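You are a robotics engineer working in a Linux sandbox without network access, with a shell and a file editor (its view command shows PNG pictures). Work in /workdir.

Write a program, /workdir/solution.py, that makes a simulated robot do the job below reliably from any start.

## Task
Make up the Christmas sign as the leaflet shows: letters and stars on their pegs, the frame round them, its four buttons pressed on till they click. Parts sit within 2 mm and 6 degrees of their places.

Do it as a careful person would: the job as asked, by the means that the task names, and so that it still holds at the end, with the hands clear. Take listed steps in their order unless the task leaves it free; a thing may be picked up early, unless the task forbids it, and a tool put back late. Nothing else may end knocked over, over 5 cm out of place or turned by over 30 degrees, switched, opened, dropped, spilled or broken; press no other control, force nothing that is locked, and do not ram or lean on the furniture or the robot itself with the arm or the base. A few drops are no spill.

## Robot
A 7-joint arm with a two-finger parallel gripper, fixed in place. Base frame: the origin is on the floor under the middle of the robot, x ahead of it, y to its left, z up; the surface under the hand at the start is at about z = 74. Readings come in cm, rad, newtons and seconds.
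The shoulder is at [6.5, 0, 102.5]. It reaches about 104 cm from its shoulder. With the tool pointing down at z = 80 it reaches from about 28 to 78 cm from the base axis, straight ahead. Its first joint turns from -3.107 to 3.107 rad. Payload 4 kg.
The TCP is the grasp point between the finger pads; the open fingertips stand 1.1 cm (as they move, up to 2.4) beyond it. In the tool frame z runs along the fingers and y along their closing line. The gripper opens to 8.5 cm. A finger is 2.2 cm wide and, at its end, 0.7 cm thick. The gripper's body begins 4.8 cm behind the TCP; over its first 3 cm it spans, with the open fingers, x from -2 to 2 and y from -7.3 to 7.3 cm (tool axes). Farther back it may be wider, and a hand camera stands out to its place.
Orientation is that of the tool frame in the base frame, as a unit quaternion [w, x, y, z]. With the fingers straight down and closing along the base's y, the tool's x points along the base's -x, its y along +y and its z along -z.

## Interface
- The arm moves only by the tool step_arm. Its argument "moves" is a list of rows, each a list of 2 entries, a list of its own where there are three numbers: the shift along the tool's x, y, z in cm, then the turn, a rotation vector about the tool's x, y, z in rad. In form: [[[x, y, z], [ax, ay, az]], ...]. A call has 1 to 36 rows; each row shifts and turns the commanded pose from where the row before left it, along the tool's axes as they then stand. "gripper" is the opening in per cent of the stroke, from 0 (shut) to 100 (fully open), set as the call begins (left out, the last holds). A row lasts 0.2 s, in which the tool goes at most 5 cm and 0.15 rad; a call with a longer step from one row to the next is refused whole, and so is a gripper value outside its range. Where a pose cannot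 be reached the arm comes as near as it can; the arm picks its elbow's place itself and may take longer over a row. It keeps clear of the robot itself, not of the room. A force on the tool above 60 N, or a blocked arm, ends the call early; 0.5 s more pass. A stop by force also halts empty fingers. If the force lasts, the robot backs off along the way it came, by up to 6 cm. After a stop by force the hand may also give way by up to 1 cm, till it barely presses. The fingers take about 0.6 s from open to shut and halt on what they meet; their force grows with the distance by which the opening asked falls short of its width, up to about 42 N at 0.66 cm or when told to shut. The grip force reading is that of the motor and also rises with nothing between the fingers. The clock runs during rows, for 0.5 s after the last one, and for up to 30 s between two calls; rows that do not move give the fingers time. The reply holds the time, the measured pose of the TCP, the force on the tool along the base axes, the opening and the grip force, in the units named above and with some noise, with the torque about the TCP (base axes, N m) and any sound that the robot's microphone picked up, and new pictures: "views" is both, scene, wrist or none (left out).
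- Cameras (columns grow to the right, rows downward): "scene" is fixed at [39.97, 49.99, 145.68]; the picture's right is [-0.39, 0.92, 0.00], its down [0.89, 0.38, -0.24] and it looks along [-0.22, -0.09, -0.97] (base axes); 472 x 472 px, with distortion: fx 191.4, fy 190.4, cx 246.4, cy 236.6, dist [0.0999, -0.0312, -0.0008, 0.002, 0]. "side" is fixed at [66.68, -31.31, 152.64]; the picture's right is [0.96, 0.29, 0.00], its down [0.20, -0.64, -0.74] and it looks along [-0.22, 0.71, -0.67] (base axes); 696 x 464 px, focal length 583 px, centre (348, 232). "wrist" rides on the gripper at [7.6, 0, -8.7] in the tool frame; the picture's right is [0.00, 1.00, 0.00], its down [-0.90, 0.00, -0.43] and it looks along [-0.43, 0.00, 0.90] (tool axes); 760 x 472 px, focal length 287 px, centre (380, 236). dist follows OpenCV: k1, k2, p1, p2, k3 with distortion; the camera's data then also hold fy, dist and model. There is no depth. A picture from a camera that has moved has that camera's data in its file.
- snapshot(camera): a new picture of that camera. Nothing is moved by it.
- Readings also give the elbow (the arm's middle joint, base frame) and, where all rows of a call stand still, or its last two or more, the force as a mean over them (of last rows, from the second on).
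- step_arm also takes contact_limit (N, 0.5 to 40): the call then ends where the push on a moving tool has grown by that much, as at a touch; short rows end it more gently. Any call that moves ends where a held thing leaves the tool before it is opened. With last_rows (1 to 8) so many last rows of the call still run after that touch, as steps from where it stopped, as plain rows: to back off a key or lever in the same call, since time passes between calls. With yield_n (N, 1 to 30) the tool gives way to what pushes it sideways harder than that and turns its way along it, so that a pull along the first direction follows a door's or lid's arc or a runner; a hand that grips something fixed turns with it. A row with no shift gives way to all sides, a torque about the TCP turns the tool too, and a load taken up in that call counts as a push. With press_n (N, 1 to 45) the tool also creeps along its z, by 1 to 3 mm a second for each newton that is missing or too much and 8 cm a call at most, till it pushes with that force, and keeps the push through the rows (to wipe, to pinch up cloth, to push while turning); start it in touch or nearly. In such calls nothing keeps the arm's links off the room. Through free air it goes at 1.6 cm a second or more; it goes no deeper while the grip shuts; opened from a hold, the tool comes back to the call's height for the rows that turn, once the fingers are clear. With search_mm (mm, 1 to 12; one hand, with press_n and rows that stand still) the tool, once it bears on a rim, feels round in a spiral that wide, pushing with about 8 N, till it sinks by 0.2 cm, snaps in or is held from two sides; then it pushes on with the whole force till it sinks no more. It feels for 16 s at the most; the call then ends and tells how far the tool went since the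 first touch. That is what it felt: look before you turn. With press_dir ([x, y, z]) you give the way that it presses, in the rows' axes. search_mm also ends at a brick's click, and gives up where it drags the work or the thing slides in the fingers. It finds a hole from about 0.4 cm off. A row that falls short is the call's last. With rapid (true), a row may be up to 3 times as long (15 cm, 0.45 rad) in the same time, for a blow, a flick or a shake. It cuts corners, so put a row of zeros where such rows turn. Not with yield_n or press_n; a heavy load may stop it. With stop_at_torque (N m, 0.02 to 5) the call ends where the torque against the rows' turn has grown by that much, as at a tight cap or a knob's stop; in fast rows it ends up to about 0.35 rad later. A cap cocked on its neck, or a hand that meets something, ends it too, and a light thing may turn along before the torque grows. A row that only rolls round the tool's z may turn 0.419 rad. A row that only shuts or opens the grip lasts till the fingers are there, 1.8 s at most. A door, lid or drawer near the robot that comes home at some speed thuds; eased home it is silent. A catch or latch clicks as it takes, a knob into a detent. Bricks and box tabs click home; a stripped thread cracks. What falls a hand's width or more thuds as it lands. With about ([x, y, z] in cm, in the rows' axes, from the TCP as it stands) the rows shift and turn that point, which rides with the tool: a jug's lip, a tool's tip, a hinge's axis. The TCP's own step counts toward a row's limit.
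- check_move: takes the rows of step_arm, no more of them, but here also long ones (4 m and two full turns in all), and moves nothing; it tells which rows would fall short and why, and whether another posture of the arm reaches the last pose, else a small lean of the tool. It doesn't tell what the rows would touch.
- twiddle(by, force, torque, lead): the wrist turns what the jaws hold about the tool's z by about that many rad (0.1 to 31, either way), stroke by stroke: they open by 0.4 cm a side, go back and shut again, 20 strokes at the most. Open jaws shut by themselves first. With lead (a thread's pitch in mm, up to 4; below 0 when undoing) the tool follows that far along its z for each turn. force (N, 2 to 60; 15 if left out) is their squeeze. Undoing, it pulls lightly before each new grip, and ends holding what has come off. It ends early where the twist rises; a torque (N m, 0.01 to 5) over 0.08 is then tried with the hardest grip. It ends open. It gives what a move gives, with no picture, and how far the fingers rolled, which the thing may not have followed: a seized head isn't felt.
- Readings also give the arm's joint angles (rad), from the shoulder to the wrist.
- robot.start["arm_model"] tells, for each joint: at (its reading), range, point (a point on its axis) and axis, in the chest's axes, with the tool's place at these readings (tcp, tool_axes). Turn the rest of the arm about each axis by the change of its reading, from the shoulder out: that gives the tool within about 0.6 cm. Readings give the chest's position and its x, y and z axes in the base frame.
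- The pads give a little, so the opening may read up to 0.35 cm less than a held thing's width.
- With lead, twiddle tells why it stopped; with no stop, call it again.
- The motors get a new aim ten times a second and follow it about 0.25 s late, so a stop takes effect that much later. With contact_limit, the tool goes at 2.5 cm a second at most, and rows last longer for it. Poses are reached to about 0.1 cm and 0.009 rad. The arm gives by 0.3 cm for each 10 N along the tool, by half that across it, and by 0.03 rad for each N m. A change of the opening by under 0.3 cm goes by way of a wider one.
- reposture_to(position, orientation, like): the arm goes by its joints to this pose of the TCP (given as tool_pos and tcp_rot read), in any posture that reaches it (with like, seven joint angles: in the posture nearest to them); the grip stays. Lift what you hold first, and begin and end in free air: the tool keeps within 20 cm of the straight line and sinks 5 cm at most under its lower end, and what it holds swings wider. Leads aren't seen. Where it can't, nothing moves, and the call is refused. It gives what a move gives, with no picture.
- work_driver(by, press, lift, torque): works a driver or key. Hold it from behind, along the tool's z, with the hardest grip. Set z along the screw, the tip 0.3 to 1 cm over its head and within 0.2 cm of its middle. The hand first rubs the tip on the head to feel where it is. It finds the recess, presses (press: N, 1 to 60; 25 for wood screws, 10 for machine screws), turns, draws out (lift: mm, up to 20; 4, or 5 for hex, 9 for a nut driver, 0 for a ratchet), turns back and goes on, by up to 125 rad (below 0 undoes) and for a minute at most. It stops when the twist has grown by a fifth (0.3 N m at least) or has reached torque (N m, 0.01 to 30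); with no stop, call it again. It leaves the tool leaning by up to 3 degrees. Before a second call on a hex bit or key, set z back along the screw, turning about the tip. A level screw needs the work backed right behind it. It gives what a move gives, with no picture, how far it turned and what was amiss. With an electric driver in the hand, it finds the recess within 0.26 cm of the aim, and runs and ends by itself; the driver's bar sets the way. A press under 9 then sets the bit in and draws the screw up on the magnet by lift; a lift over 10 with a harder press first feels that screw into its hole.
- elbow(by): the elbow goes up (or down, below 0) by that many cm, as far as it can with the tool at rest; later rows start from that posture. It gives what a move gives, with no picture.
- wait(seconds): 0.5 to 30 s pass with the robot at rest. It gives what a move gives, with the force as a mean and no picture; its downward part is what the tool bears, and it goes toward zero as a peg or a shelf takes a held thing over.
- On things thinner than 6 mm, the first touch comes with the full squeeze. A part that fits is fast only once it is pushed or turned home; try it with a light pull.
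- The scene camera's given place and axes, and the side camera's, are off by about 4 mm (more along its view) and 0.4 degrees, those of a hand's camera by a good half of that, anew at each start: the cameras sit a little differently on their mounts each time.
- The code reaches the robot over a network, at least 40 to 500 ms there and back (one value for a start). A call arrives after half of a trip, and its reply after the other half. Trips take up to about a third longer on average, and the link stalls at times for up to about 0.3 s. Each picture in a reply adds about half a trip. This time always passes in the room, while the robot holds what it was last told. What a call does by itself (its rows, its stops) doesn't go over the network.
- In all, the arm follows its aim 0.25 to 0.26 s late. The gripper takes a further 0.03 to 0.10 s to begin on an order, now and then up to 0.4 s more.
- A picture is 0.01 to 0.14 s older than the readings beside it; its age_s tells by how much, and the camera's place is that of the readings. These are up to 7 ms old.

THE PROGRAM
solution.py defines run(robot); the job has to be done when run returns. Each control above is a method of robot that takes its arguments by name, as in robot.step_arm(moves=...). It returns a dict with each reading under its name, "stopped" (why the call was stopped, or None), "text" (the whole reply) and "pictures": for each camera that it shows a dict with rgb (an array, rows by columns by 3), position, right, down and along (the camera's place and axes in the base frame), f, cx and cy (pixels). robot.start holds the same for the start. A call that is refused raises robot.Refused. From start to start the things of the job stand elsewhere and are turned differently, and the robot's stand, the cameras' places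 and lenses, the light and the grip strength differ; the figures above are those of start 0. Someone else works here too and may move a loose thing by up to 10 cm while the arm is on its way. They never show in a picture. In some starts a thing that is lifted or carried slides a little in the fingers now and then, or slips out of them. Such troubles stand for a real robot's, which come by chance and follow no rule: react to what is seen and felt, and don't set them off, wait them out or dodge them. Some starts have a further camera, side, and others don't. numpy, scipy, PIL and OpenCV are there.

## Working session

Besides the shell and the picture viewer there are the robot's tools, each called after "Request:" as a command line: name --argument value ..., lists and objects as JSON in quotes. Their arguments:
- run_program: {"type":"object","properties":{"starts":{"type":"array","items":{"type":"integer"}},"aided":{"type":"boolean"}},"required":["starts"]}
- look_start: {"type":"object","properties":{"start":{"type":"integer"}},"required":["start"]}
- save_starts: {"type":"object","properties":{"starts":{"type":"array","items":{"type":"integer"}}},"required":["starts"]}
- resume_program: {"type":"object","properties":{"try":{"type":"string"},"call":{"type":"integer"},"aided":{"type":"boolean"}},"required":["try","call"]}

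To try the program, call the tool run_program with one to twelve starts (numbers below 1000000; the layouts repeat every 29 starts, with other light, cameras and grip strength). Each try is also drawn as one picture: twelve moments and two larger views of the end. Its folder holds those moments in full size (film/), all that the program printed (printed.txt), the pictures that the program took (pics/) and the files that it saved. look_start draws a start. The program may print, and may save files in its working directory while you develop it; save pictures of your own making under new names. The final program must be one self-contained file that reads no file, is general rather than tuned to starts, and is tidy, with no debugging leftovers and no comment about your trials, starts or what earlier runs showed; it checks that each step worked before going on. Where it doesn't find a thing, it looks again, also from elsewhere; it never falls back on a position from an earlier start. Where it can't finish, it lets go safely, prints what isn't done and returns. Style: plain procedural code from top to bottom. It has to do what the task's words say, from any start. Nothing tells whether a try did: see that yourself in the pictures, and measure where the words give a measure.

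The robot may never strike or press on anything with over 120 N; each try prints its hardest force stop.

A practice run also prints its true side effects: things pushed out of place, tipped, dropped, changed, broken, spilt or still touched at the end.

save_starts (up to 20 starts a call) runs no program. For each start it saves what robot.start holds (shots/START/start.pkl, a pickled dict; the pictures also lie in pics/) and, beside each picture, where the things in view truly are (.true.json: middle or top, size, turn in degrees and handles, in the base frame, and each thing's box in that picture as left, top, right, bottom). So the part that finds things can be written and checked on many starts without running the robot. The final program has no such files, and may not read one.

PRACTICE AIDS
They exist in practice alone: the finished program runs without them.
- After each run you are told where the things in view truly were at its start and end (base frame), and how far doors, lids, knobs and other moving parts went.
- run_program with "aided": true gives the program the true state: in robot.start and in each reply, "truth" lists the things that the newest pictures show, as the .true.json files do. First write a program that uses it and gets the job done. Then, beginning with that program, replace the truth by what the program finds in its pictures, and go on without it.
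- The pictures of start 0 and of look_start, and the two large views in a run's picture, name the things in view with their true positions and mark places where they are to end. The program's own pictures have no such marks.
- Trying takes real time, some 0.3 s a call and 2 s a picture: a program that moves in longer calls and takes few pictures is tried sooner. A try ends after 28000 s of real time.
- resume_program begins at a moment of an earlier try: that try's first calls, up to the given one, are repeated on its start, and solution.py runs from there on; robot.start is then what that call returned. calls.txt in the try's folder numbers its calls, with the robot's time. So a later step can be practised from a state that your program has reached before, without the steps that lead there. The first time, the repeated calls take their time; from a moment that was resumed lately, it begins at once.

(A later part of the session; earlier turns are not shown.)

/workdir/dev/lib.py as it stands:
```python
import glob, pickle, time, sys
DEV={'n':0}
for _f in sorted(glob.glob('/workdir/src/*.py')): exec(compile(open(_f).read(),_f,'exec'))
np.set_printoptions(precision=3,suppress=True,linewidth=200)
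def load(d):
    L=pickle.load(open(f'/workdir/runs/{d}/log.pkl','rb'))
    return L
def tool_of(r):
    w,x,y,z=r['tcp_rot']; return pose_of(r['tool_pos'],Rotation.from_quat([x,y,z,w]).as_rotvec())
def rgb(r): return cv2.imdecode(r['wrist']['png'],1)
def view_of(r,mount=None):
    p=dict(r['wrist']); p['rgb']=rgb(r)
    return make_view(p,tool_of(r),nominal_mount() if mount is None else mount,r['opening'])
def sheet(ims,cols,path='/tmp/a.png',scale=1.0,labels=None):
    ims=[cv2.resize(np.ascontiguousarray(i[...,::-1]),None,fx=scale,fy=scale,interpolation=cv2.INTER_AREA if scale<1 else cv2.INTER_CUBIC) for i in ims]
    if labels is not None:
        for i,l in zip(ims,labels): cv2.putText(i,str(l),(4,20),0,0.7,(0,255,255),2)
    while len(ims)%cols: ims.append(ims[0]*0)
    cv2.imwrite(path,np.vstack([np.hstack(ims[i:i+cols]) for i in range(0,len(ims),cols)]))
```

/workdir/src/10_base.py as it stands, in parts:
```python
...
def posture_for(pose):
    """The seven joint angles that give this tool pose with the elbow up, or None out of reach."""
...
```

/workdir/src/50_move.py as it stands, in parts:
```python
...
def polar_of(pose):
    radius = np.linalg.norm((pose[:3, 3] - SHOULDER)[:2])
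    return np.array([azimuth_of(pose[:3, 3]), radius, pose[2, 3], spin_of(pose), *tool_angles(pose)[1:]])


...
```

```bash
cd /workdir/dev && cat > joints.py <<'P'
from lib import *
L=load(sys.argv[1])
for i in range(int(sys.argv[2]),min(int(sys.argv[3])+1,len(L))):
    r=L[i]; n,kw=r['call']; T=tool_of(r)
    if n=='step_arm' and len(kw['moves'])<7 and 'out of' not in r['text'] and len(sys.argv)<5: continue
    po=posture_for(T)
    print(i,r['t'],n[:5],len(kw.get('moves',[])),r['tag'],np.round(polar_of(T),2),'j',np.round(r['joint angles'],2),'ideal',None if po is None else np.round(po,1),[l[-12:] for l in r['text'].split('\n') if 'out of' in l])
P
python3 joints.py 009_start24 50 108; python3 joints.py 009_start24 186 206
```

```text
52 206.1 step_ 15 pregrasp [ 0.06 30.65 79.73  0.6   0.   -0.  ] j [ 0.12  0.47  0.08  2.3  -0.09  0.37  0.7 ] ideal [ 0.1  0.5  0.   2.3 -0.   0.4  0.6] []
54 210.4 step_ 7 pregrasp [ 0.06 30.79 76.39  0.59  0.   -0.  ] j [ 0.09  0.57  0.05  2.32 -0.11  0.25  0.71] ideal [ 0.1  0.6  0.   2.3 -0.   0.2  0.6] []
57 215.5 step_ 21 hover [ 0.17 36.29 81.99  0.71 -0.    0.  ] j [ 0.18  0.49  0.03  2.09 -0.02  0.56  0.73] ideal [ 0.2  0.5  0.   2.1 -0.   0.6  0.7] []
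59 220.6 step_ 9 search [-0.05 30.96 86.44  0.99  0.45 -0.01] j [-1.08  0.4  -0.73  2.38 -0.49  0.38  1.8 ] ideal None []
60 222.2 elbow 0 search [-0.05 30.96 86.45  0.99  0.45 -0.01] j [-0.97  0.36 -0.58  2.38 -0.64  0.42  1.95] ideal None ['m can: row 1']
61 224.8 step_ 18 search [ 0.05 31.09 86.41  0.53  0.45 -0.01] j [-1.03  0.36 -0.91  2.53 -0.45  0.06  1.23] ideal None ['d 0.122 rad)']
63 236.2 repos 0 search [  0.05  45.05 108.51  -0.     0.3    0.01] j [ 0.    0.12 -0.04  1.65 -0.    1.08  0.  ] ideal [ 0.   0.1  0.   1.6 -0.   1.1  0. ] []
64 240.0 step_ 13 search [ 0.39 31.09 86.56 -0.98  0.45  0.  ] j [ 1.34  0.33  0.64  2.41  0.62  0.42 -1.89] ideal None []
65 242.3 elbow 0 pregrasp [ 0.39 31.07 86.53 -0.98  0.45  0.  ] j [ 1.03  0.3   0.25  2.4   0.83  0.51 -2.12] ideal None ['m can: row 1']
66 246.6 step_ 16 pregrasp [ 0.05 30.92 79.85  0.49 -0.   -0.  ] j [-0.47  0.59 -0.7   2.27  0.79  0.54 -0.31] ideal [0.  0.5 0.  2.3 0.  0.4 0.5] []
71 255.2 elbow 0 hover [ 0.05 30.95 78.88  0.48 -0.   -0.  ] j [-0.27  0.55 -0.42  2.28  0.57  0.41 -0.09] ideal [0.  0.5 0.  2.3 0.  0.3 0.5] ['m can: row 1']
72 260.7 step_ 22 hover [ 0.48 52.28 80.01  1.06  0.    0.  ] j [ 0.09  0.91 -0.7   1.53  0.66  0.96  0.55] ideal [ 0.5  0.8  0.   1.5 -0.   0.8  1.1] []
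74 264.4 elbow 0 search [ 0.49 52.26 82.37  1.06  0.    0.  ] j [ 0.41  0.74 -0.12  1.53  0.1   0.87  0.98] ideal [ 0.5  0.7  0.   1.5 -0.   0.9  1.1] ['m can: row 1']
75 267.8 step_ 10 search [ 0.34 47.05 86.47  0.96  0.45 -0.  ] j [-0.29  0.59 -0.5   1.93 -0.29  0.52  1.42] ideal [ 0.1  0.5  0.   1.9 -0.7  0.7  1.8] []
76 272.6 step_ 19 search [ 0.63 47.   86.52 -0.95  0.45 -0.  ] j [ 1.65  0.8   1.18  1.97 -0.63  0.61 -0.53] ideal [ 0.9  0.5  0.   1.9  0.7  0.6 -1.8] []
77 279.0 elbow 0 pregrasp [ 0.63 47.01 86.49 -0.94  0.45 -0.  ] j [ 1.06  0.53  0.23  1.95  0.58  0.58 -1.67] ideal [ 0.9  0.5  0.   1.9  0.8  0.6 -1.8] ['m can: row 1']
78 284.4 step_ 21 pregrasp [ 0.45 50.82 81.82  1.02  0.69 -0.  ] j [ 0.52  0.86  0.71  1.91  1.7  -1.22 -0.61] ideal [ 0.1  0.8  0.   1.9 -1.1  0.8  2.4] []
83 293.6 elbow 0 hover [ 0.45 50.86 80.88  1.03  0.7   0.  ] j [ 0.1   0.78  0.08  1.88  1.94 -0.82 -0.7 ] ideal [ 0.1  0.8  0.   1.9 -1.2  0.8  2.4] ['m can: row 1']
84 295.8 step_ 7 hover [ 0.47 51.94 80.24  1.07  0.7   0.01] j [ 0.13  0.81  0.08  1.82  1.98 -0.84 -0.72] ideal [ 0.1  0.8  0.   1.8 -1.1  0.8  2.4] []
90 310.1 step_ 18 pregrasp [ 0.9  84.12 80.1   0.53  0.48 -0.  ] j [ 0.88  1.35  0.52  0.38  2.28 -1.12 -2.31] ideal [ 0.8  1.3  0.   0.4 -0.3  1.1  0.7] []
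93 315.6 step_ 7 pregrasp [ 0.9  84.17 76.7   0.53  0.48 -0.  ] j [ 0.88  1.39  0.52  0.39  2.26 -1.07 -2.28] ideal [ 0.8  1.4  0.   0.4 -0.3  1.   0.8] []
96 325.2 step_ 29 hover [ 0.76 51.47 80.38 -0.78  0.48 -0.  ] j [ 1.77  1.2   1.4   1.95  1.82 -0.8  -3.04] ideal [ 1.   0.7  0.   1.9  1.   0.5 -2. ] []
102 334.8 elbow 0 pregrasp [ 0.76 51.45 81.53 -0.78  0.48 -0.  ] j [ 1.78  1.16  1.4   1.95  1.86 -0.8  -3.05] ideal [ 1.   0.7  0.   1.9  1.   0.5 -1.9] ['m can: row 1']
103 336.8 step_ 18 pregrasp [ 0.62 54.76 81.78 -0.8   0.39 -0.  ] j [ 1.51  1.58  1.88  1.77  1.6  -1.49 -3.06] ideal [ 0.8  0.7  0.   1.7  0.6  0.6 -1.5] ['d 0.035 rad)']
104 339.2 step_ 7 pregrasp [  0.62  54.45 104.26  -0.8    0.39  -0.  ] j [ 1.3   1.4   2.43  1.45  1.65 -2.05 -3.06] ideal [ 0.8  0.4  0.   1.4  0.4  1.1 -1.1] ['and 0.0 rad)']
105 353.7 repos 0 pregrasp [  0.62  44.97 108.49   0.     0.3   -0.  ] j [0.62 0.12 0.   1.65 0.   1.07 0.  ] ideal [ 0.6  0.1  0.   1.7  0.   1.1 -0. ] []
106 358.3 step_ 19 pregrasp [ 0.05 68.15 79.86 -0.89 -0.    0.  ] j [ 0.14  1.14  0.29  0.75 -0.28  1.28 -0.77] ideal [ 0.   1.1  0.   0.7 -0.   1.3 -0.9] []
190 565.6 step_ 7 insert [ 0.85 52.51 78.43  0.69  0.   -0.01] j [ 1.12  0.83  0.45  1.57  2.69 -0.83 -2.09] ideal [0.9 0.8 0.  1.6 0.  0.8 0.7] []
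193 575.3 step_ 18 pregrasp [ 0.31 46.83 80.2  -0.21  0.    0.  ] j [ 0.8   0.8   0.78  1.78  2.42 -0.88 -2.72] ideal [ 0.3  0.7  0.   1.8 -0.   0.7 -0.2] []
198 584.0 elbow 0 hover [ 0.31 46.95 79.17 -0.21  0.    0.  ] j [ 0.61  0.74  0.47  1.77  2.67 -0.74 -2.94] ideal [ 0.3  0.7  0.   1.8 -0.   0.7 -0.2] ['m can: row 1']
199 588.2 step_ 23 hover [ 0.68 58.74 82.14 -0.67  0.    0.  ] j [ 1.23  1.49  1.83  1.3   1.58 -1.84 -3.06] ideal [ 0.7  0.9  0.   1.3 -0.   1.  -0.7] ['and 0.0 rad)']
200 589.3 step_ 7 hover [ 0.68 58.67 84.62 -0.67  0.    0.  ] j [ 1.24  1.41  1.78  1.28  1.66 -1.82 -3.06] ideal [ 0.7  0.8  0.   1.2 -0.   1.1 -0.7] ['and 0.0 rad)']
201 592.5 elbow 0 hover [ 0.68 58.66 84.59 -0.67  0.    0.  ] j [ 1.24  1.41  1.78  1.28  1.66 -1.82 -3.06] ideal [ 0.7  0.8  0.   1.3 -0.   1.1 -0.7] ['m can: row 1']
202 593.7 step_ 10 hover [ 0.69 58.65 84.53 -0.67  0.    0.  ] j [ 1.23  1.45  1.84  1.28  1.61 -1.86 -3.06] ideal [ 0.7  0.8  0.   1.2 -0.   1.1 -0.7] ['and 0.0 rad)']
203 594.9 step_ 6 hover [ 0.69 58.51 86.37 -0.66  0.    0.  ] j [ 1.24  1.39  1.81  1.26  1.67 -1.85 -3.06] ideal [ 0.7  0.8  0.   1.2 -0.   1.1 -0.7] ['d 0.017 rad)']
204 598.1 elbow 0 hover [ 0.69 58.51 86.39 -0.66  0.    0.  ] j [ 1.24  1.39  1.81  1.26  1.67 -1.85 -3.06] ideal [ 0.7  0.8  0.   1.2 -0.   1.1 -0.7] ['m can: row 1']
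205 599.3 step_ 10 hover [ 0.69 58.6  86.37 -0.66  0.    0.  ] j [ 1.23  1.42  1.86  1.26  1.63 -1.88 -3.06] ideal [ 0.7  0.8  0.   1.2  0.   1.1 -0.7] ['d 0.017 rad)']
206 600.8 step_ 6 hover [ 0.69 58.37 88.75 -0.65  0.   -0.  ] j [ 1.19  1.48  2.05  1.24  1.49 -2.05 -3.06] ideal [ 0.7  0.8  0.   1.2  0.   1.1 -0.7] ['and 0.0 rad)']
```

```bash
cd /workdir && ls && cat build.sh && wc -l src/*.py && cat src/10_base.py src/50_move.py
```

```text
build.sh
dev
pics
runs
shots
solution.py
src
start0
#!/bin/bash
cd /workdir
if [ "$1" = final ]; then cat src/*.py | grep -v '#DBG' > solution.py; else cat src/*.py dev/logtail.py > solution.py; fi
python3 -c "import ast;ast.parse(open('solution.py').read())"; wc -l solution.py
  157 src/10_base.py
  182 src/20_shapes.py
  225 src/30_see.py
  220 src/40_find.py
  152 src/45_plan.py
  213 src/50_move.py
  158 src/60_survey.py
  361 src/70_work.py
 1668 total
"""Makes up the HO HO HO sign: letters, stars, frame strips and corner buttons, in the leaflet's order.

Everything is found with the hand camera. Lengths are in cm, angles in rad, poses are 4 x 4 matrices.
A part's own frame has its origin in the middle of its underside.
"""
from itertools import product
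from types import SimpleNamespace

import cv2
import numpy as np
from scipy.ndimage import gaussian_filter1d, maximum_filter
from scipy.optimize import least_squares
from scipy.spatial.transform import Rotation

# ---------------------------------------------------------------- the robot and the kit

TABLE = 74.0                    # the table's height, refined when the camera is calibrated
SHOULDER = np.array([6.0, 0.0, 102.5])
UPPER_ARM, FOREARM, HAND = 42.1, 31.4, 30.95
REACH = 73.1                    # farthest that the wrist is sent from the shoulder
STROKE = 8.5
CAMERA_PLACE, CAMERA_LEAN = (7.6, 0.0, -8.7), 0.445
CLEAR_HEIGHT = 5.5              # things are carried this high over the table

BOARD_SIZE = (28.0, 19.0, 1.8)
CHECK = 1.25                    # side of a gingham square
THICK = 1.2                     # of letters, stars and strips
PEG_HEIGHT, POST_HEIGHT = 1.0, 2.1
LEAFLET_SIZE, LEAFLET_LEAN = (42.6, 30.2), 0.52
UP = np.array([0.0, 0.0, 1.0])


# ---------------------------------------------------------------- poses

def pose_of(position=(0, 0, 0), turn=(0, 0, 0)):
    pose = np.eye(4)
    pose[:3, :3] = Rotation.from_rotvec(turn).as_matrix()
    pose[:3, 3] = position
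    return pose


def flat_pose(x, y, z, yaw):
    return pose_of((x, y, z), (0, 0, yaw))


def inverse(pose):
    return np.linalg.inv(pose)


def carry(pose, points):
    return np.asarray(points) @ pose[:3, :3].T + pose[:3, 3]


def shifted(pose, shift):
    return pose_of(shift) @ pose


def turn_of(pose):
    return Rotation.from_matrix(pose[:3, :3]).as_rotvec()


def yaw_of(pose):
    return np.arctan2(pose[1, 0], pose[0, 0])


def slope_of(pose):
    return np.arccos(np.clip(pose[2, 2], -1, 1))


def apart(a, b):
    """The distance and the angle between two poses."""
    between = inverse(a) @ b
    return np.linalg.norm(between[:3, 3]), np.linalg.norm(turn_of(between))


def wrap(angle):
    return (angle + np.pi) % (2 * np.pi) - np.pi


def unit(vectors):
    return vectors / np.maximum(np.linalg.norm(vectors, axis=-1, keepdims=True), 1e-9)


def heading(angle):
    return np.array([np.cos(angle), np.sin(angle), 0.0])


def azimuth_of(position):
    return np.arctan2(position[1] - SHOULDER[1], position[0] - SHOULDER[0])


def tool_pose(position, yaw, tilt=0.0, roll=0.0):
    """The tool pointing down with its camera towards yaw; tilt swings the fingers to that side."""
    pose = pose_of(position)
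    pose[:3, :3] = Rotation.from_euler("ZYX", [yaw, -tilt, np.pi + roll]).as_matrix()
    return pose


def tool_angles(pose):
    yaw, tilt, roll = Rotation.from_matrix(pose[:3, :3]).as_euler("ZYX")
    return yaw, -tilt, wrap(roll - np.pi)


def nominal_mount():
    """The hand camera in the tool's frame; its axes are the picture's right, down and along."""
    mount = pose_of(CAMERA_PLACE)
    c, s = np.cos(CAMERA_LEAN), np.sin(CAMERA_LEAN)
    mount[:3, :3] = np.array([[0, 1, 0], [-c, 0, -s], [-s, 0, c]]).T
    return mount


def finger_tip(opening):
    """How far the fingertips stand beyond the TCP."""
    return 2.41 - 5.7 + np.sqrt(5.7 ** 2 - (opening / 2 - 0.65) ** 2)


def wrist_of(pose):
    return pose[:3, 3] - HAND * pose[:3, 2]


def posture_for(pose):
    """The seven joint angles that give this tool pose with the elbow up, or None out of reach."""
    wrist = wrist_of(pose)
    span = np.linalg.norm(wrist - SHOULDER)
    if not 30 < span <= REACH:
        return None
    azimuth = azimuth_of(wrist)
    rise = np.arcsin((wrist[2] - SHOULDER[2]) / span)
    lift = np.arccos((UPPER_ARM ** 2 + span ** 2 - FOREARM ** 2) / (2 * UPPER_ARM * span))
    elbow = np.arccos((span ** 2 - UPPER_ARM ** 2 - FOREARM ** 2) / (2 * UPPER_ARM * FOREARM))
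    pitch = rise + lift - elbow
    forearm = np.cos(pitch) * heading(azimuth) + np.sin(pitch) * UP
    across = heading(azimuth + np.pi / 2)
    x, z = pose[:3, 0], pose[:3, 2]
    hinge = unit(np.cross(forearm, z))
    twist = np.arctan2(-forearm @ np.cross(across, hinge), across @ hinge)
    bend = np.arccos(np.clip(forearm @ z, -1, 1))
    spin = np.arctan2(x @ hinge, x @ np.cross(z, hinge))
    return [azimuth, np.pi / 2 - rise - lift, 0.0, elbow, twist, bend, spin]


def spin_of(pose):
    """How far the hand is turned from having its camera on the far side."""
    return wrap(tool_angles(pose)[0] - azimuth_of(pose[:3, 3]))


def reachable(pose):
    joints = posture_for(pose)
    return joints is not None and joints[5] < 1.98 and abs(spin_of(pose)) < 2.4


def strain(pose):
    """A cost for an awkward wrist: turned far round, or nearly straight."""
    joints = posture_for(pose)
    return 0.12 * spin_of(pose) ** 2 + 3 * max(0.3 - joints[5], 0) + 1.5 * max(abs(joints[4]) - 1.6, 0)


# ---------------------------------------------------------------- moving the arm

class Trouble(Exception):
    """A step didn't work out as planned."""


def note_reply(job, reply):
    w, x, y, z = reply["tcp_rot"]
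    job.reply = reply
    job.tool = pose_of(reply["tool_pos"], Rotation.from_quat([x, y, z, w]).as_rotvec())
    job.opening = reply["opening"]
    job.force = np.array(reply.get("mean force", reply["contact_force"]))
    job.sounds += str(reply.get("heard") or "")
    if reply.get("heard"): print('   heard', DEV['n'], reply["heard"])  #DBG


def line_to(start, goal, step):
    """Evenly spaced poses on the straight way to the goal."""
    turn = turn_of(inverse(start) @ goal)
    shift = goal[:3, 3] - start[:3, 3]
    count = int(np.ceil(max(np.linalg.norm(shift) / step, np.linalg.norm(turn) / 0.13, 1e-6)))
    return [shifted(start @ pose_of(turn=turn * k / count), shift * k / count) for k in range(1, count + 1)]


def send(job, poses, rest=0, opening=None, picture=False, **options):
    """Takes the tool through the poses and lets it rest for some rows. Tells whether it got there."""
    poses = list(poses)
    poses += [poses[-1] if poses else job.aim] * rest
    if opening is not None:
        options["gripper"] = float(np.clip(100 * opening / STROKE, 0, 100))
    while poses:
        batch, poses = poses[:36], poses[36:]
        steps = [inverse(a) @ b for a, b in zip([job.aim] + batch, batch)]
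        rows = [[step[:3, 3].round(5).tolist(), turn_of(step).round(6).tolist()] for step in steps]
        views = "wrist" if picture and not poses else "none"
        note_reply(job, job.robot.step_arm(moves=rows, views=views, **options))
        options.pop("gripper", None)
        stopped = bool(job.reply["stopped"]) or "out of reach" in job.reply["text"]
        if stopped: print('   stop', DEV['n'], str(job.reply["stopped"])[:90], "out of reach" in job.reply["text"], np.round(job.reply["contact_force"], 1))  #DBG
        follow_aim(job, batch)
        if job.held is not None and job.opening < 0.4:
            job.lost_at, job.held = carry(job.tool, job.held.in_hand[:3, 3]), None
            raise Trouble("the part slipped out of the fingers")
        if stopped:
            return False
    return True


def follow_aim(job, poses):
    """Keeps track of the commanded pose, which the rows start from and the readings don't tell."""
    stopped = job.reply["stopped"] or ""
    if "on the row's line" in stopped:
        way = [pose for a, b in zip([job.aim] + poses, poses) for pose in line_to(a, b, 0.03)]
        job.aim = min(way, key=lambda pose: np.linalg.norm((pose - job.tool)[:3, 3]))
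    else:
        job.aim = job.tool.copy() if stopped else poses[-1]
    distance, angle = apart(job.aim, job.tool)
    if np.linalg.norm(job.force) < 2.5 and np.linalg.norm(job.reply["torque"]) < 0.15:
        if angle > 0.016 or distance > 0.5: print('   resync', DEV['n'], round(distance, 2), round(angle, 3))  #DBG
        if angle > 0.016:
            job.aim = job.tool.copy()
        elif distance > 0.25:
            job.aim = shifted(job.aim, (job.tool - job.aim)[:3, 3] * (1 - 0.25 / distance))


def take_view(job):
    """The newest hand camera picture with what is needed to measure in it."""
    if "wrist" not in job.reply.get("pictures", {}):
        note_reply(job, job.robot.snapshot(camera="wrist"))
    return make_view(job.reply["pictures"]["wrist"], job.tool, job.mount, job.opening)


def polar_of(pose):
    radius = np.linalg.norm((pose[:3, 3] - SHOULDER)[:2])
    return np.array([azimuth_of(pose[:3, 3]), radius, pose[2, 3], spin_of(pose), *tool_angles(pose)[1:]])


def pose_from_polar(polar):
    """The pose for these polar figures, drawn in towards the robot where it would be out of reach."""
    azimuth, radius, height, spin, tilt, roll = polar
    position = SHOULDER * (1, 1, 0) + radius * heading(azimuth) + height * UP
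    pose = tool_pose(position, azimuth + spin, tilt, roll)
    for _ in range(4):
        excess = np.linalg.norm(wrist_of(pose) - SHOULDER) - REACH
        pose = shifted(pose, -max(excess, 0) * heading(azimuth))
    return pose


def polar_path(corners, step):
    """Poses along an arc round the robot from one set of polar figures to the next."""
    poses = []
    for a, b in zip(corners, corners[1:]):
        change = b - a
        length = np.linalg.norm([change[0] * max(a[1], b[1]), change[1], change[2]])
        turn = np.linalg.norm([change[0] + change[3], change[4], change[5]])
        count = int(np.ceil(max(length / step, turn / (0.03 * step), 1e-6)))
        poses += [pose_from_polar(a + change * k / count) for k in range(1, count + 1)]
    return poses


def in_short_steps(start, poses):
    return [pose for a, b in zip([start] + poses, poses) for pose in line_to(a, b, 4.8)]


def look_pose(spot, height, spin=0.0, tilt=0.3):
    """The tool pose that puts the camera at this height straight over a spot of the table."""
    pose = tool_pose((0, 0, 0), azimuth_of(spot) + spin, tilt)
    polar = polar_of(shifted(pose, np.array([spot[0], spot[1], TABLE + height]) - carry(pose, CAMERA_PLACE)))
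    polar[1] = max(polar[1], 28.0)
    return pose_from_polar(polar)


def take_posture(job, poses):
    """Brings the arm by its joints to the first of the poses that it finds a way to, with the elbow up."""
    for pose in filter(reachable, poses):
        x, y, z, w = Rotation.from_matrix(pose[:3, :3]).as_quat()
        try:
            note_reply(job, job.robot.reposture_to(position=pose[:3, 3].tolist(), orientation=[w, x, y, z],
                                                   like=[float(angle) for angle in posture_for(pose)]))
        except job.robot.Refused:
            print('   refused')  #DBG
            continue
        job.aim = pose if apart(pose, job.tool)[0] < 0.5 else job.tool.copy()
        return


def unwind(job):
    """Lifts the hand over everything on the table and takes an easy posture there."""
    rise(job, max(job.table + 34 - job.aim[2, 3], 0), step=4.0)
    azimuth = np.clip(azimuth_of(job.tool[:3, 3]), -2.4, 2.4)
    take_posture(job, [tool_pose(SHOULDER + radius * heading(azimuth + turn) + 6 * UP, azimuth + turn + spin, 0.3)
                       for spin in (0.0, 0.8, -0.8) for radius, turn in ((45, 0.0), (53, 0.15), (38, -0.15))])


def hand_points(job):
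    """Points on the hand and on what it holds, in the tool's frame."""
    points = np.r_[finger_points(job.opening)[::3], body_points(job.opening)]
    return points if job.held is None else np.r_[points, carry(job.held.in_hand, job.held.shape.hull[::6])]


def room_on(job, path):
    """How far the hand stays from the leaflet and from the robot's column along a path."""
    points = np.concatenate([carry(pose, hand_points(job)) for pose in path])
    room = np.linalg.norm(points[points[:, 2] < 100, :2], axis=1).min(initial=99.0) - 12.0
    return room if job.leaflet is None else min(room, leaflet_distance(job, points).min())


def way_to(job, goal):
    """Up to a height that clears the table's things, round the robot, and down to the goal."""
    start, end = polar_of(job.aim), polar_of(goal)
    if apart(job.aim, goal)[0] < 4.0 and np.linalg.norm((goal - job.aim)[:2, 3]) < 0.8 and apart(job.aim, goal)[1] < 0.1:
        return line_to(job.aim, goal, 1.5)
    lowest = min((hand_points(job) @ pose[2, :3]).min() for pose in (job.aim, goal))
    level = np.array([0, 0, job.table + CLEAR_HEIGHT - lowest, 0, 0, 0])
    first, last = (np.where(level > 0, np.maximum(polar, level), polar) for polar in (start, end))
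    paths = []
    for inwards, upwards in ((0, 0), (6, 0), (-6, 0), (12, 4), (12, 14)):
        detour = np.array([0, -inwards, upwards, 0, 0, 0])
        middle = [first + (last - first) * share + detour for share in (0.15, 0.85)] if inwards else []
        paths.append(polar_path([start, first, *middle, last, end], 4.0 if job.held is None else 2.2))
        if room_on(job, paths[-1]) > min(2.5, room_on(job, [job.aim, goal]) - 0.2):
            return paths[-1]
    return max(paths, key=lambda path: room_on(job, path))


def raise_elbow(job):
    if abs(job.reply["joint angles"][2]) > 0.6:
        note_reply(job, job.robot.elbow(by=20))
        print('   elbow', job.reply["joint angles"], apart(job.aim, job.tool))  #DBG


def travel(job, goal, opening=None):
    """Takes the tool through free air to the goal, and a picture there."""
    for _ in range(3):
        raise_elbow(job)
        if send(job, in_short_steps(job.aim, way_to(job, goal)), rest=3, opening=opening, picture=True):
            return take_view(job)
        unwind(job)
    raise Trouble("the arm can't get there")


def go_straight(job, goal, step, **options):
    return send(job, line_to(job.aim, goal, step), **options)


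def rise(job, height, way=UP, step=1.0, **options):
    """Lifts the tool along a straight way, as far as it reaches."""
    return go_straight(job, pose_from_polar(polar_of(shifted(job.aim, height * way))), step, **options)


def lower(job, depth, step, limit):
    """Lowers the tool till it's that much deeper or pushes with the limit."""
    return go_straight(job, shifted(job.aim, -depth * UP), step, rest=1, contact_limit=limit)


def step_to(job, goal, point, step=1.0, **options):
    """Turns the tool as the goal stands and puts a point of its frame where the goal has it, allowing for
    what the arm is off by now. Gives what the point is off by afterwards."""
    go_straight(job, shifted(goal, carry(job.aim, point) - carry(job.tool, point)), step, rest=2, **options)
    return carry(job.tool, point) - carry(goal, point)


def settle_at(job, goal, point, tolerance=0.07):
    """Steps to the goal through free air till the point is there."""
    for _ in range(4):
        gap = step_to(job, goal, point, contact_limit=8)
        print('   settle', np.abs(gap[:2]).max().round(3), gap[2].round(2))  #DBG
        if job.reply["stopped"]:
            raise Trouble("the hand met something")
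        if np.linalg.norm(gap * (1, 1, 0.6)) < tolerance:
            return
```

```bash
cd /workdir && cat src/60_survey.py src/45_plan.py
```

```text
# ---------------------------------------------------------------- looking round

def look_at_board(job, spot):
    """Looks for the board from close above a spot, and notes where it lies."""
    for height, back in ((31, 5), (34, -4)):
        view = travel(job, look_pose(spot - back * heading(azimuth_of(spot)), height))
        fitted = find_board(job, view, spot, 16)
        if fitted is not None:
            job.board = laid_flat(job, fitted.pose)
            print('   board', job.board[:3, 3].round(2), np.degrees(yaw_of(job.board)).round(1))  #DBG
            return True
    return False


def locate_board(job):
    """Finds the board where it was last seen, or else by looking all round from high up."""
    if job.board is not None and look_at_board(job, job.board[:3, 3]):
        return
    azimuth = azimuth_of(job.tool[:3, 3])
    for turn in (0.0, -0.8, 0.8, 1.6, -1.6, -2.4, 2.4, 0.0):
        if abs(azimuth + turn) < 2.6:
            view = travel(job, look_pose(SHOULDER + 50 * heading(azimuth + turn), 44))
            guess = find_gingham(job, view, view.camera[:3, 3], 45)
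            if guess is not None and look_at_board(job, guess[:3, 3]):
                return
    raise Trouble("the board is nowhere to be seen")


def adjust_mount(job, sightings):
    """The camera's mount and the board's pose that best explain all sightings, and the pixels left over."""
    def model(x):
        return job.mount @ pose_of(x[:3], x[3:6] / 20), job.board @ flat_pose(*x[6:9], x[9] / 20)

    def gaps(x):
        mount, board = model(x)
        for view, _ in sightings:
            view.camera = view.tool @ mount
        return np.concatenate([edge_gaps(view, board, edges) for view, edges in sightings])

    rough = least_squares(gaps, np.zeros(10), loss="soft_l1")
    result = least_squares(gaps, rough.x, loss="cauchy", f_scale=0.5)
    print('   calibration', result.x.round(3), [round(float(np.median(np.abs(edge_gaps(v, model(result.x)[1], e)))), 2) for v, e in sightings])  #DBG
    return *model(result.x), max(np.median(np.abs(edge_gaps(view, model(result.x)[1], edges))) for view, edges in sightings)


def calibrate(job):
    """Finds how the camera really sits on the hand, and the table's height, from five views of the gingham."""
    for _ in range(4):
        locate_board(job)
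        azimuth, sightings = azimuth_of(job.board[:3, 3]), []
        for height, spin, tilt in ((22, -1.57, 0.4), (19, -1.57, -0.15), (20, 0, 0.1), (19, 1.57, -0.15), (22, 1.57, 0.4)):
            spot = job.board[:3, 3] - 4 * heading(azimuth) + 12 * (0.4 - tilt) * heading(azimuth + spin)
            view = travel(job, look_pose(spot, height, spin, tilt))
            fitted = fit_board(job, view, job.board, (12, 6, 3, 2), loose=10)
            if fitted is None:
                break
            sightings.append((view, fitted.edges))
        else:
            mount, board, left_over = adjust_mount(job, sightings)
            if left_over < 0.6:
                job.mount, job.board, job.table = mount, board, board[2, 3]
                return
    raise Trouble("the camera could not be calibrated")


def survey_spots(job):
    """Where to look for parts: behind, beside and before the board, and then farther out."""
    middle, across, away = job.board[:3, 3], job.board[:3, 0], job.board[:3, 1]
    away = away * np.sign(away @ (middle - SHOULDER))
    offsets = [(0, 8), (26, 8), (26, -13), (0, -15), (-26, -13), (-26, 8),
               (-40, 18), (-48, -8), (-12, -26), (12, -26), (48, -8), (40, 18), (13, 0), (-13, 0)]
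    return [middle + x * across + y * away for x, y in offsets]


def note_parts(job, view, kinds):
    """Adds to the known loose parts those of these kinds that the picture shows."""
    for kind, colour in kinds:
        part = SimpleNamespace(kind=kind, colour=colour, shape=SHAPES[kind], fresh=False)
        for match, pose in find_parts(job, view, part):
            rating = match - 0.001 * np.linalg.norm(pose[:3, 3] - view.camera[:3, 3])
            rivals = [known for known in job.loose if known.colour == colour
                      and overlap(part.shape, pose, known.shape, known.pose)]
            if all(known.rating < rating for known in rivals):
                job.loose = [known for known in job.loose if not any(known is rival for rival in rivals)]
                job.loose.append(SimpleNamespace(**vars(part), pose=pose, rating=rating))


def missing_kinds(job):
    open_places = [place for place in job.places if not place.filled]
    kinds = [(place.kind, place.colour) for place in open_places]
    return sorted({kind for kind, place in zip(kinds, open_places) if len(parts_for(job, place)) < kinds.count(kind)})


def survey(job):
    """Finds the leaflet, the loose parts, and where other things stand on the table."""
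    steps = np.arange(-55.0, 55.0, 0.4)
    job.clutter = job.board[:3, 3] + np.array(list(product(steps, steps, [0.0])))
    kinds = missing_kinds(job)
    for count, spot in enumerate(survey_spots(job)):
        if count >= 6 and not missing_kinds(job) and job.leaflet is not None:
            break
        view = travel(job, look_pose(spot, 40))
        if job.leaflet is None:
            job.leaflet = find_leaflet(job, view)
        note_parts(job, view, kinds if count < 6 else missing_kinds(job))
        note_clutter(job, view)
    for shape, pose in things_about(job):
        job.clutter = job.clutter[outline_distance(shape, carry(inverse(pose), job.clutter)) > (1.7 if shape.radius > 5 else 1.0)]
    job.spots = [part.pose for part in job.loose]
    print('survey', count, 'missing', missing_kinds(job), 'loose', len(job.loose), 'leaflet', job.leaflet is not None, 'clutter', len(job.clutter))  #DBG


def close_views(job, spot, radius):
    """Two pictures of a spot from different sides."""
    views = []
    for spin in sorted((-0.9, 0.9), key=lambda spin: abs(spin - spin_of(job.aim))):
        poses = [look_pose(spot - 0.25 * height * heading(azimuth_of(spot) + spin), height, spin, 0.45)
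                 for height in np.arange(21 + radius, 43, 3.0)]
        views.append(travel(job, next((pose for pose in poses if room_on(job, [pose]) > 2.5), poses[-1]), STROKE))
    return views


def look_closely(job, place, spot):
    """Looks for a further part for this place round a spot, and notes it."""
    DEV['tag'] = 'search'  #DBG
    views = close_views(job, spot, place.shape.radius)
    if outline_distance(SHAPES["board"], carry(inverse(job.board), spot)) < 5:
        check_board(job, views)
    part = find_stray(job, views, place, spot, 14)
    if part is not None: print('   found', DEV['n'], part.shape.righting is not None and part.shape.height, part.pose[:3, 3].round(2), round(slope_of(part.pose), 2), round(part.rating, 2))  #DBG
    if part is not None: DEV.setdefault('fits', []).extend([(DEV['n'], part.shape, part.pose, 0), (DEV['n'] - 1, part.shape, part.pose, 0)])  #DBG
    if part is not None and part.rating > 0.6:
        job.loose.append(part)
        return True
    return False


def check_board(job, views):
    """Corrects the board's pose by these pictures, or finds it anew if it has been moved."""
    fits = [fitted for fitted in (fit_board(job, view, job.board) for view in views) if fitted is not None]
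    if fits:
        job.board = laid_flat(job, max(fits, key=lambda fitted: fitted.edges.good.sum()).pose)
    else:
        locate_board(job)


def search_for(job, place, near):
    """Looks for a part that isn't where it was: first round a spot, then all over the table."""
    if near is not None and look_closely(job, place, near):
        return
    middle = job.board[:3, 3] if near is None else near
    for spot in sorted(survey_spots(job), key=lambda spot: np.linalg.norm(spot - middle)):
        view = travel(job, look_pose(spot, 40), STROKE)
        part = find_stray(job, [view], place, view.camera[:3, 3], 30)
        if part is not None and look_closely(job, place, part.pose[:3, 3]):
            return


# ---------------------------------------------------------------- choosing grips

TILTS = (0.0, 0.12, 0.24, -0.15, 0.36, -0.3, 0.48, 0.6, 0.7, 0.8, 0.9)
HOVER = 0.9                     # a part is measured this high over its pegs


def holds_of(part):
    """The ways to hold a part: the middle between the pads, the side of the camera, the width and a cost."""
    kind, quarter = part.kind, np.pi / 2
    if part.shape.righting is not None:
        offsets, width = ((0.0,), 1.6) if kind == "button" else ((0.0, 2.5, -2.5, 5.0, -5.0), THICK)
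        return [(x, 0.0, yaw, width, 0.1 * abs(x)) for x in offsets for yaw in (0.0, np.pi)]
    if kind == "H":
        return ([(0.0, y, yaw, 4.2, 0.15 * abs(y)) for y in (0.0, 1.4, -1.4) for yaw in (quarter, -quarter)]
                + [(x, 0.0, yaw, 5.0, 0.25) for x in (1.45, -1.45) for yaw in (0.0, np.pi)])
    if kind == "O":
        return [(0.0, 0.0, k * quarter, 4.2 if k % 2 else 5.0, 0.0) for k in range(4)]
    if kind == "star":
        return [(*(0.31 * heading(yaw + quarter)[:2]), yaw + turn, 4.18, 0.0)
                for yaw in np.arange(5) * 2 * np.pi / 5 for turn in (0.0, np.pi)]
    if kind == "button":
        return [(0.0, 0.0, yaw, 1.6, 0.0) for yaw in np.arange(16) * np.pi / 8]
    # A strip is held so that the camera has one of its holes in sight.
    offsets = (3.7, 4.4, 5.1, 5.8, 6.5, 8.0) if kind == "long strip" else (0.0, 0.8, 1.6, 2.8, 4.2)
    return [(x * np.cos(yaw), 0.0, yaw, 1.8, 0.05 * x) for x in offsets for yaw in (0.0, np.pi)]


def grip_pose(part, hold, tilt):
    """The tool in the part's frame, with what the pads touch centred on the hold."""
    x, y, yaw, width, _ = hold
    if part.shape.righting is None:
        tip_gap = 0.35 if part.kind == "button" else 0.25
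    else:
        tip_gap = 0.25 if part.kind == "button" else 1.05
    pad = np.array(list(product(np.linspace(-1.1, 1.1, 23), [0.0], finger_tip(width) - np.linspace(0, 2, 21))))
    pad = carry(tool_pose((0, 0, 0), 0.0, tilt), pad)
    height = tip_gap - pad[:, 2].min()
    touching = pad[pad[:, 2] + height < max(THICK - 0.1, tip_gap + 0.7), 0]
    return tool_pose((x, y, height) - (touching.min() + touching.max()) / 2 * heading(yaw), yaw, tilt)


def things_about(job, but=None):
    """The shape and pose of everything of the kit that lies about."""
    things = [(SHAPES["board"], job.board)] + [(p.shape, job.board @ p.pose) for p in job.places if p.filled]
    return things + [(part.shape, part.pose) for part in job.loose if part is not but]


def clearance(job, points, floor=0.0, but=None):
    """How far the points stay from the pegs and from the kit's things that stand above a floor."""
    least, middle = 9.0, points.mean(axis=0)
    spread = np.linalg.norm(points[:, :2] - middle[:2], axis=1).max() + 3.0
    for shape, pose in things_about(job, but):
        if pose[2, 3] + shape.height > floor + 0.1 and np.linalg.norm((pose[:3, 3] - middle)[:2]) < shape.radius + spread:
            least = min(least, solid_distance(shape, carry(inverse(pose), points)).min())
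    offsets = carry(inverse(job.board), points)[:, None] - job.peg_tops
    return min(least, np.maximum(np.linalg.norm(offsets[..., :2], axis=2) - 0.27, offsets[..., 2]).min())


def crowding(job, tool, opening, floor, but=None):
    """A cost for the nearness of the hand to other things: 0 with room to spare, over 3 where it would touch."""
    fingers, body = carry(tool, finger_points(opening)), carry(tool, body_points(opening))
    room = clearance(job, fingers, floor, but)
    cost = 12 * max(0.3 - min(room, fingers[:, 2].min() - job.table + 0.15), 0) + 0.8 * max(0.7 - room, 0)
    cost += 5 * max(1.0 - min(clearance(job, body), body[:, 2].min() - job.table), 0)
    if job.leaflet is not None:
        cost += 3 * max(2.0 - leaflet_distance(job, np.r_[fingers, body]).min(), 0)
    return cost + clutter_under(job, np.r_[fingers[::3], body[body[:, 2] < job.table + 4.5]])


def clutter_under(job, points):
    """A cost for the unknown things that stand under these points."""
    near = job.clutter[np.linalg.norm((job.clutter - points.mean(axis=0))[:, :2], axis=1) < 16]
    return min(0.3 * (np.linalg.norm(near[:, None, :2] - points[:, :2], axis=2) < 0.45).any(axis=1).sum(), 3.0)


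def entry_height(place):
    """How far above its seat a part meets its pegs."""
    return BOARD_SIZE[2] + pegs_of(place)[1] - place.pose[2, 3] - faces_at(place.shape, np.array(99.0))[0]


def within_reach(tool, rise):
    return reachable(tool) and reachable(shifted(tool, rise * UP))


def seated_tool(job, place, turn, in_hand):
    """The tool's pose that seats a part at its place, or None. A strip leans a little where it's too far else."""
    seat = job.board @ place.pose @ flat_pose(0, 0, 0, turn)
    for lean in (0.0, 0.03, -0.03, 0.06, -0.06, 0.09, -0.09, 0.12, -0.12) if place.shape.radius > 5 else (0.0,):
        middle = pose_of((0, 0, np.mean(place.shape.tab[1:])))
        tool = shifted(seat, 0.9 * abs(lean) * UP) @ middle @ pose_of(turn=(lean, 0, 0)) @ inverse(in_hand @ middle)
        if within_reach(tool, entry_height(place) + HOVER):
            return tool, abs(lean)
    return None, 0.0


def best_seating(job, place, in_hand, width):
    """The cost and the turn of the best way round to set a part on its place with this grip."""
    options = [(np.inf, 0.0)]
    turns = place.shape.turns or 16
    for turn in np.arange(turns) * 2 * np.pi / turns:
        tool, lean = seated_tool(job, place, turn, in_hand)
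        if tool is not None:
            sight = outline_distance(SHAPES["board"], carry(inverse(job.board) @ tool, (5.0, 0.0, 0.0)))
            cost = 8 * lean + strain(tool) + 0.12 * max(sight + 2, 0)
            if cost < min(options)[0]:
                options.append((cost + crowding(job, tool, width + 0.5, (job.board @ place.pose)[2, 3]), turn))
    return min(options)


def plan_grip(job, part, place):
    """The best grip that takes this part from where it lies to the place (or just up, with no place), or None."""
    best = None
    for hold, tilt in sorted(product(holds_of(part), TILTS), key=lambda pair: pair[0][4] + 2 * abs(pair[1])):
        cost = hold[4] + 2 * abs(tilt) + 10 * max(0.8 - part.rating, 0)
        if best is not None and cost > best.cost:
            break
        grip = grip_pose(part, hold, tilt)
        tool = part.pose @ grip
        if not within_reach(tool, 3.5):
            continue
        tightness, opening = min((extra + crowding(job, tool, hold[3] + play, 0.0, part), hold[3] + play)
                                 for play, extra in ((0.7, 0.0), (0.35, 0.7)))
        cost += strain(tool) + tightness
        cost += 2.5 * sum(abs(tool[:3, 1] @ failed[:3, 1]) > 0.95 and apart(tool, failed)[0] < 1.2
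                          for failed in job.failed_grips)
        if part.shape.righting is not None:
            cost += 2 if -0.56 < tool_angles(part.shape.righting @ grip)[1] < 0.92 else 8
        elif place is not None and (best is None or cost < best.cost):
            cost += best_seating(job, place, inverse(grip), hold[3])[0]
        if cost < (np.inf if best is None else best.cost):
            best = SimpleNamespace(cost=cost, part=part, grip=grip, width=hold[3], opening=opening)
    return best


def parts_for(job, place):
    return [part for part in job.loose if (part.kind, part.colour) == (place.kind, place.colour)]


def plan_for(job, place, just_up=False):
    plans = [plan_grip(job, part, None if just_up else place) for part in parts_for(job, place)]
    return min((plan for plan in plans if plan is not None), key=lambda plan: plan.cost, default=None)


def pair_cost(job, first, second):
    """What it costs to fill two places in this order; the first part is in the fingers' way for the second."""
    plans = [plan_for(job, first)]
    first.filled = True
    plans.append(plan_for(job, second))
    first.filled = False
    return sum(30.0 if plan is None else plan.cost for plan in plans)
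```

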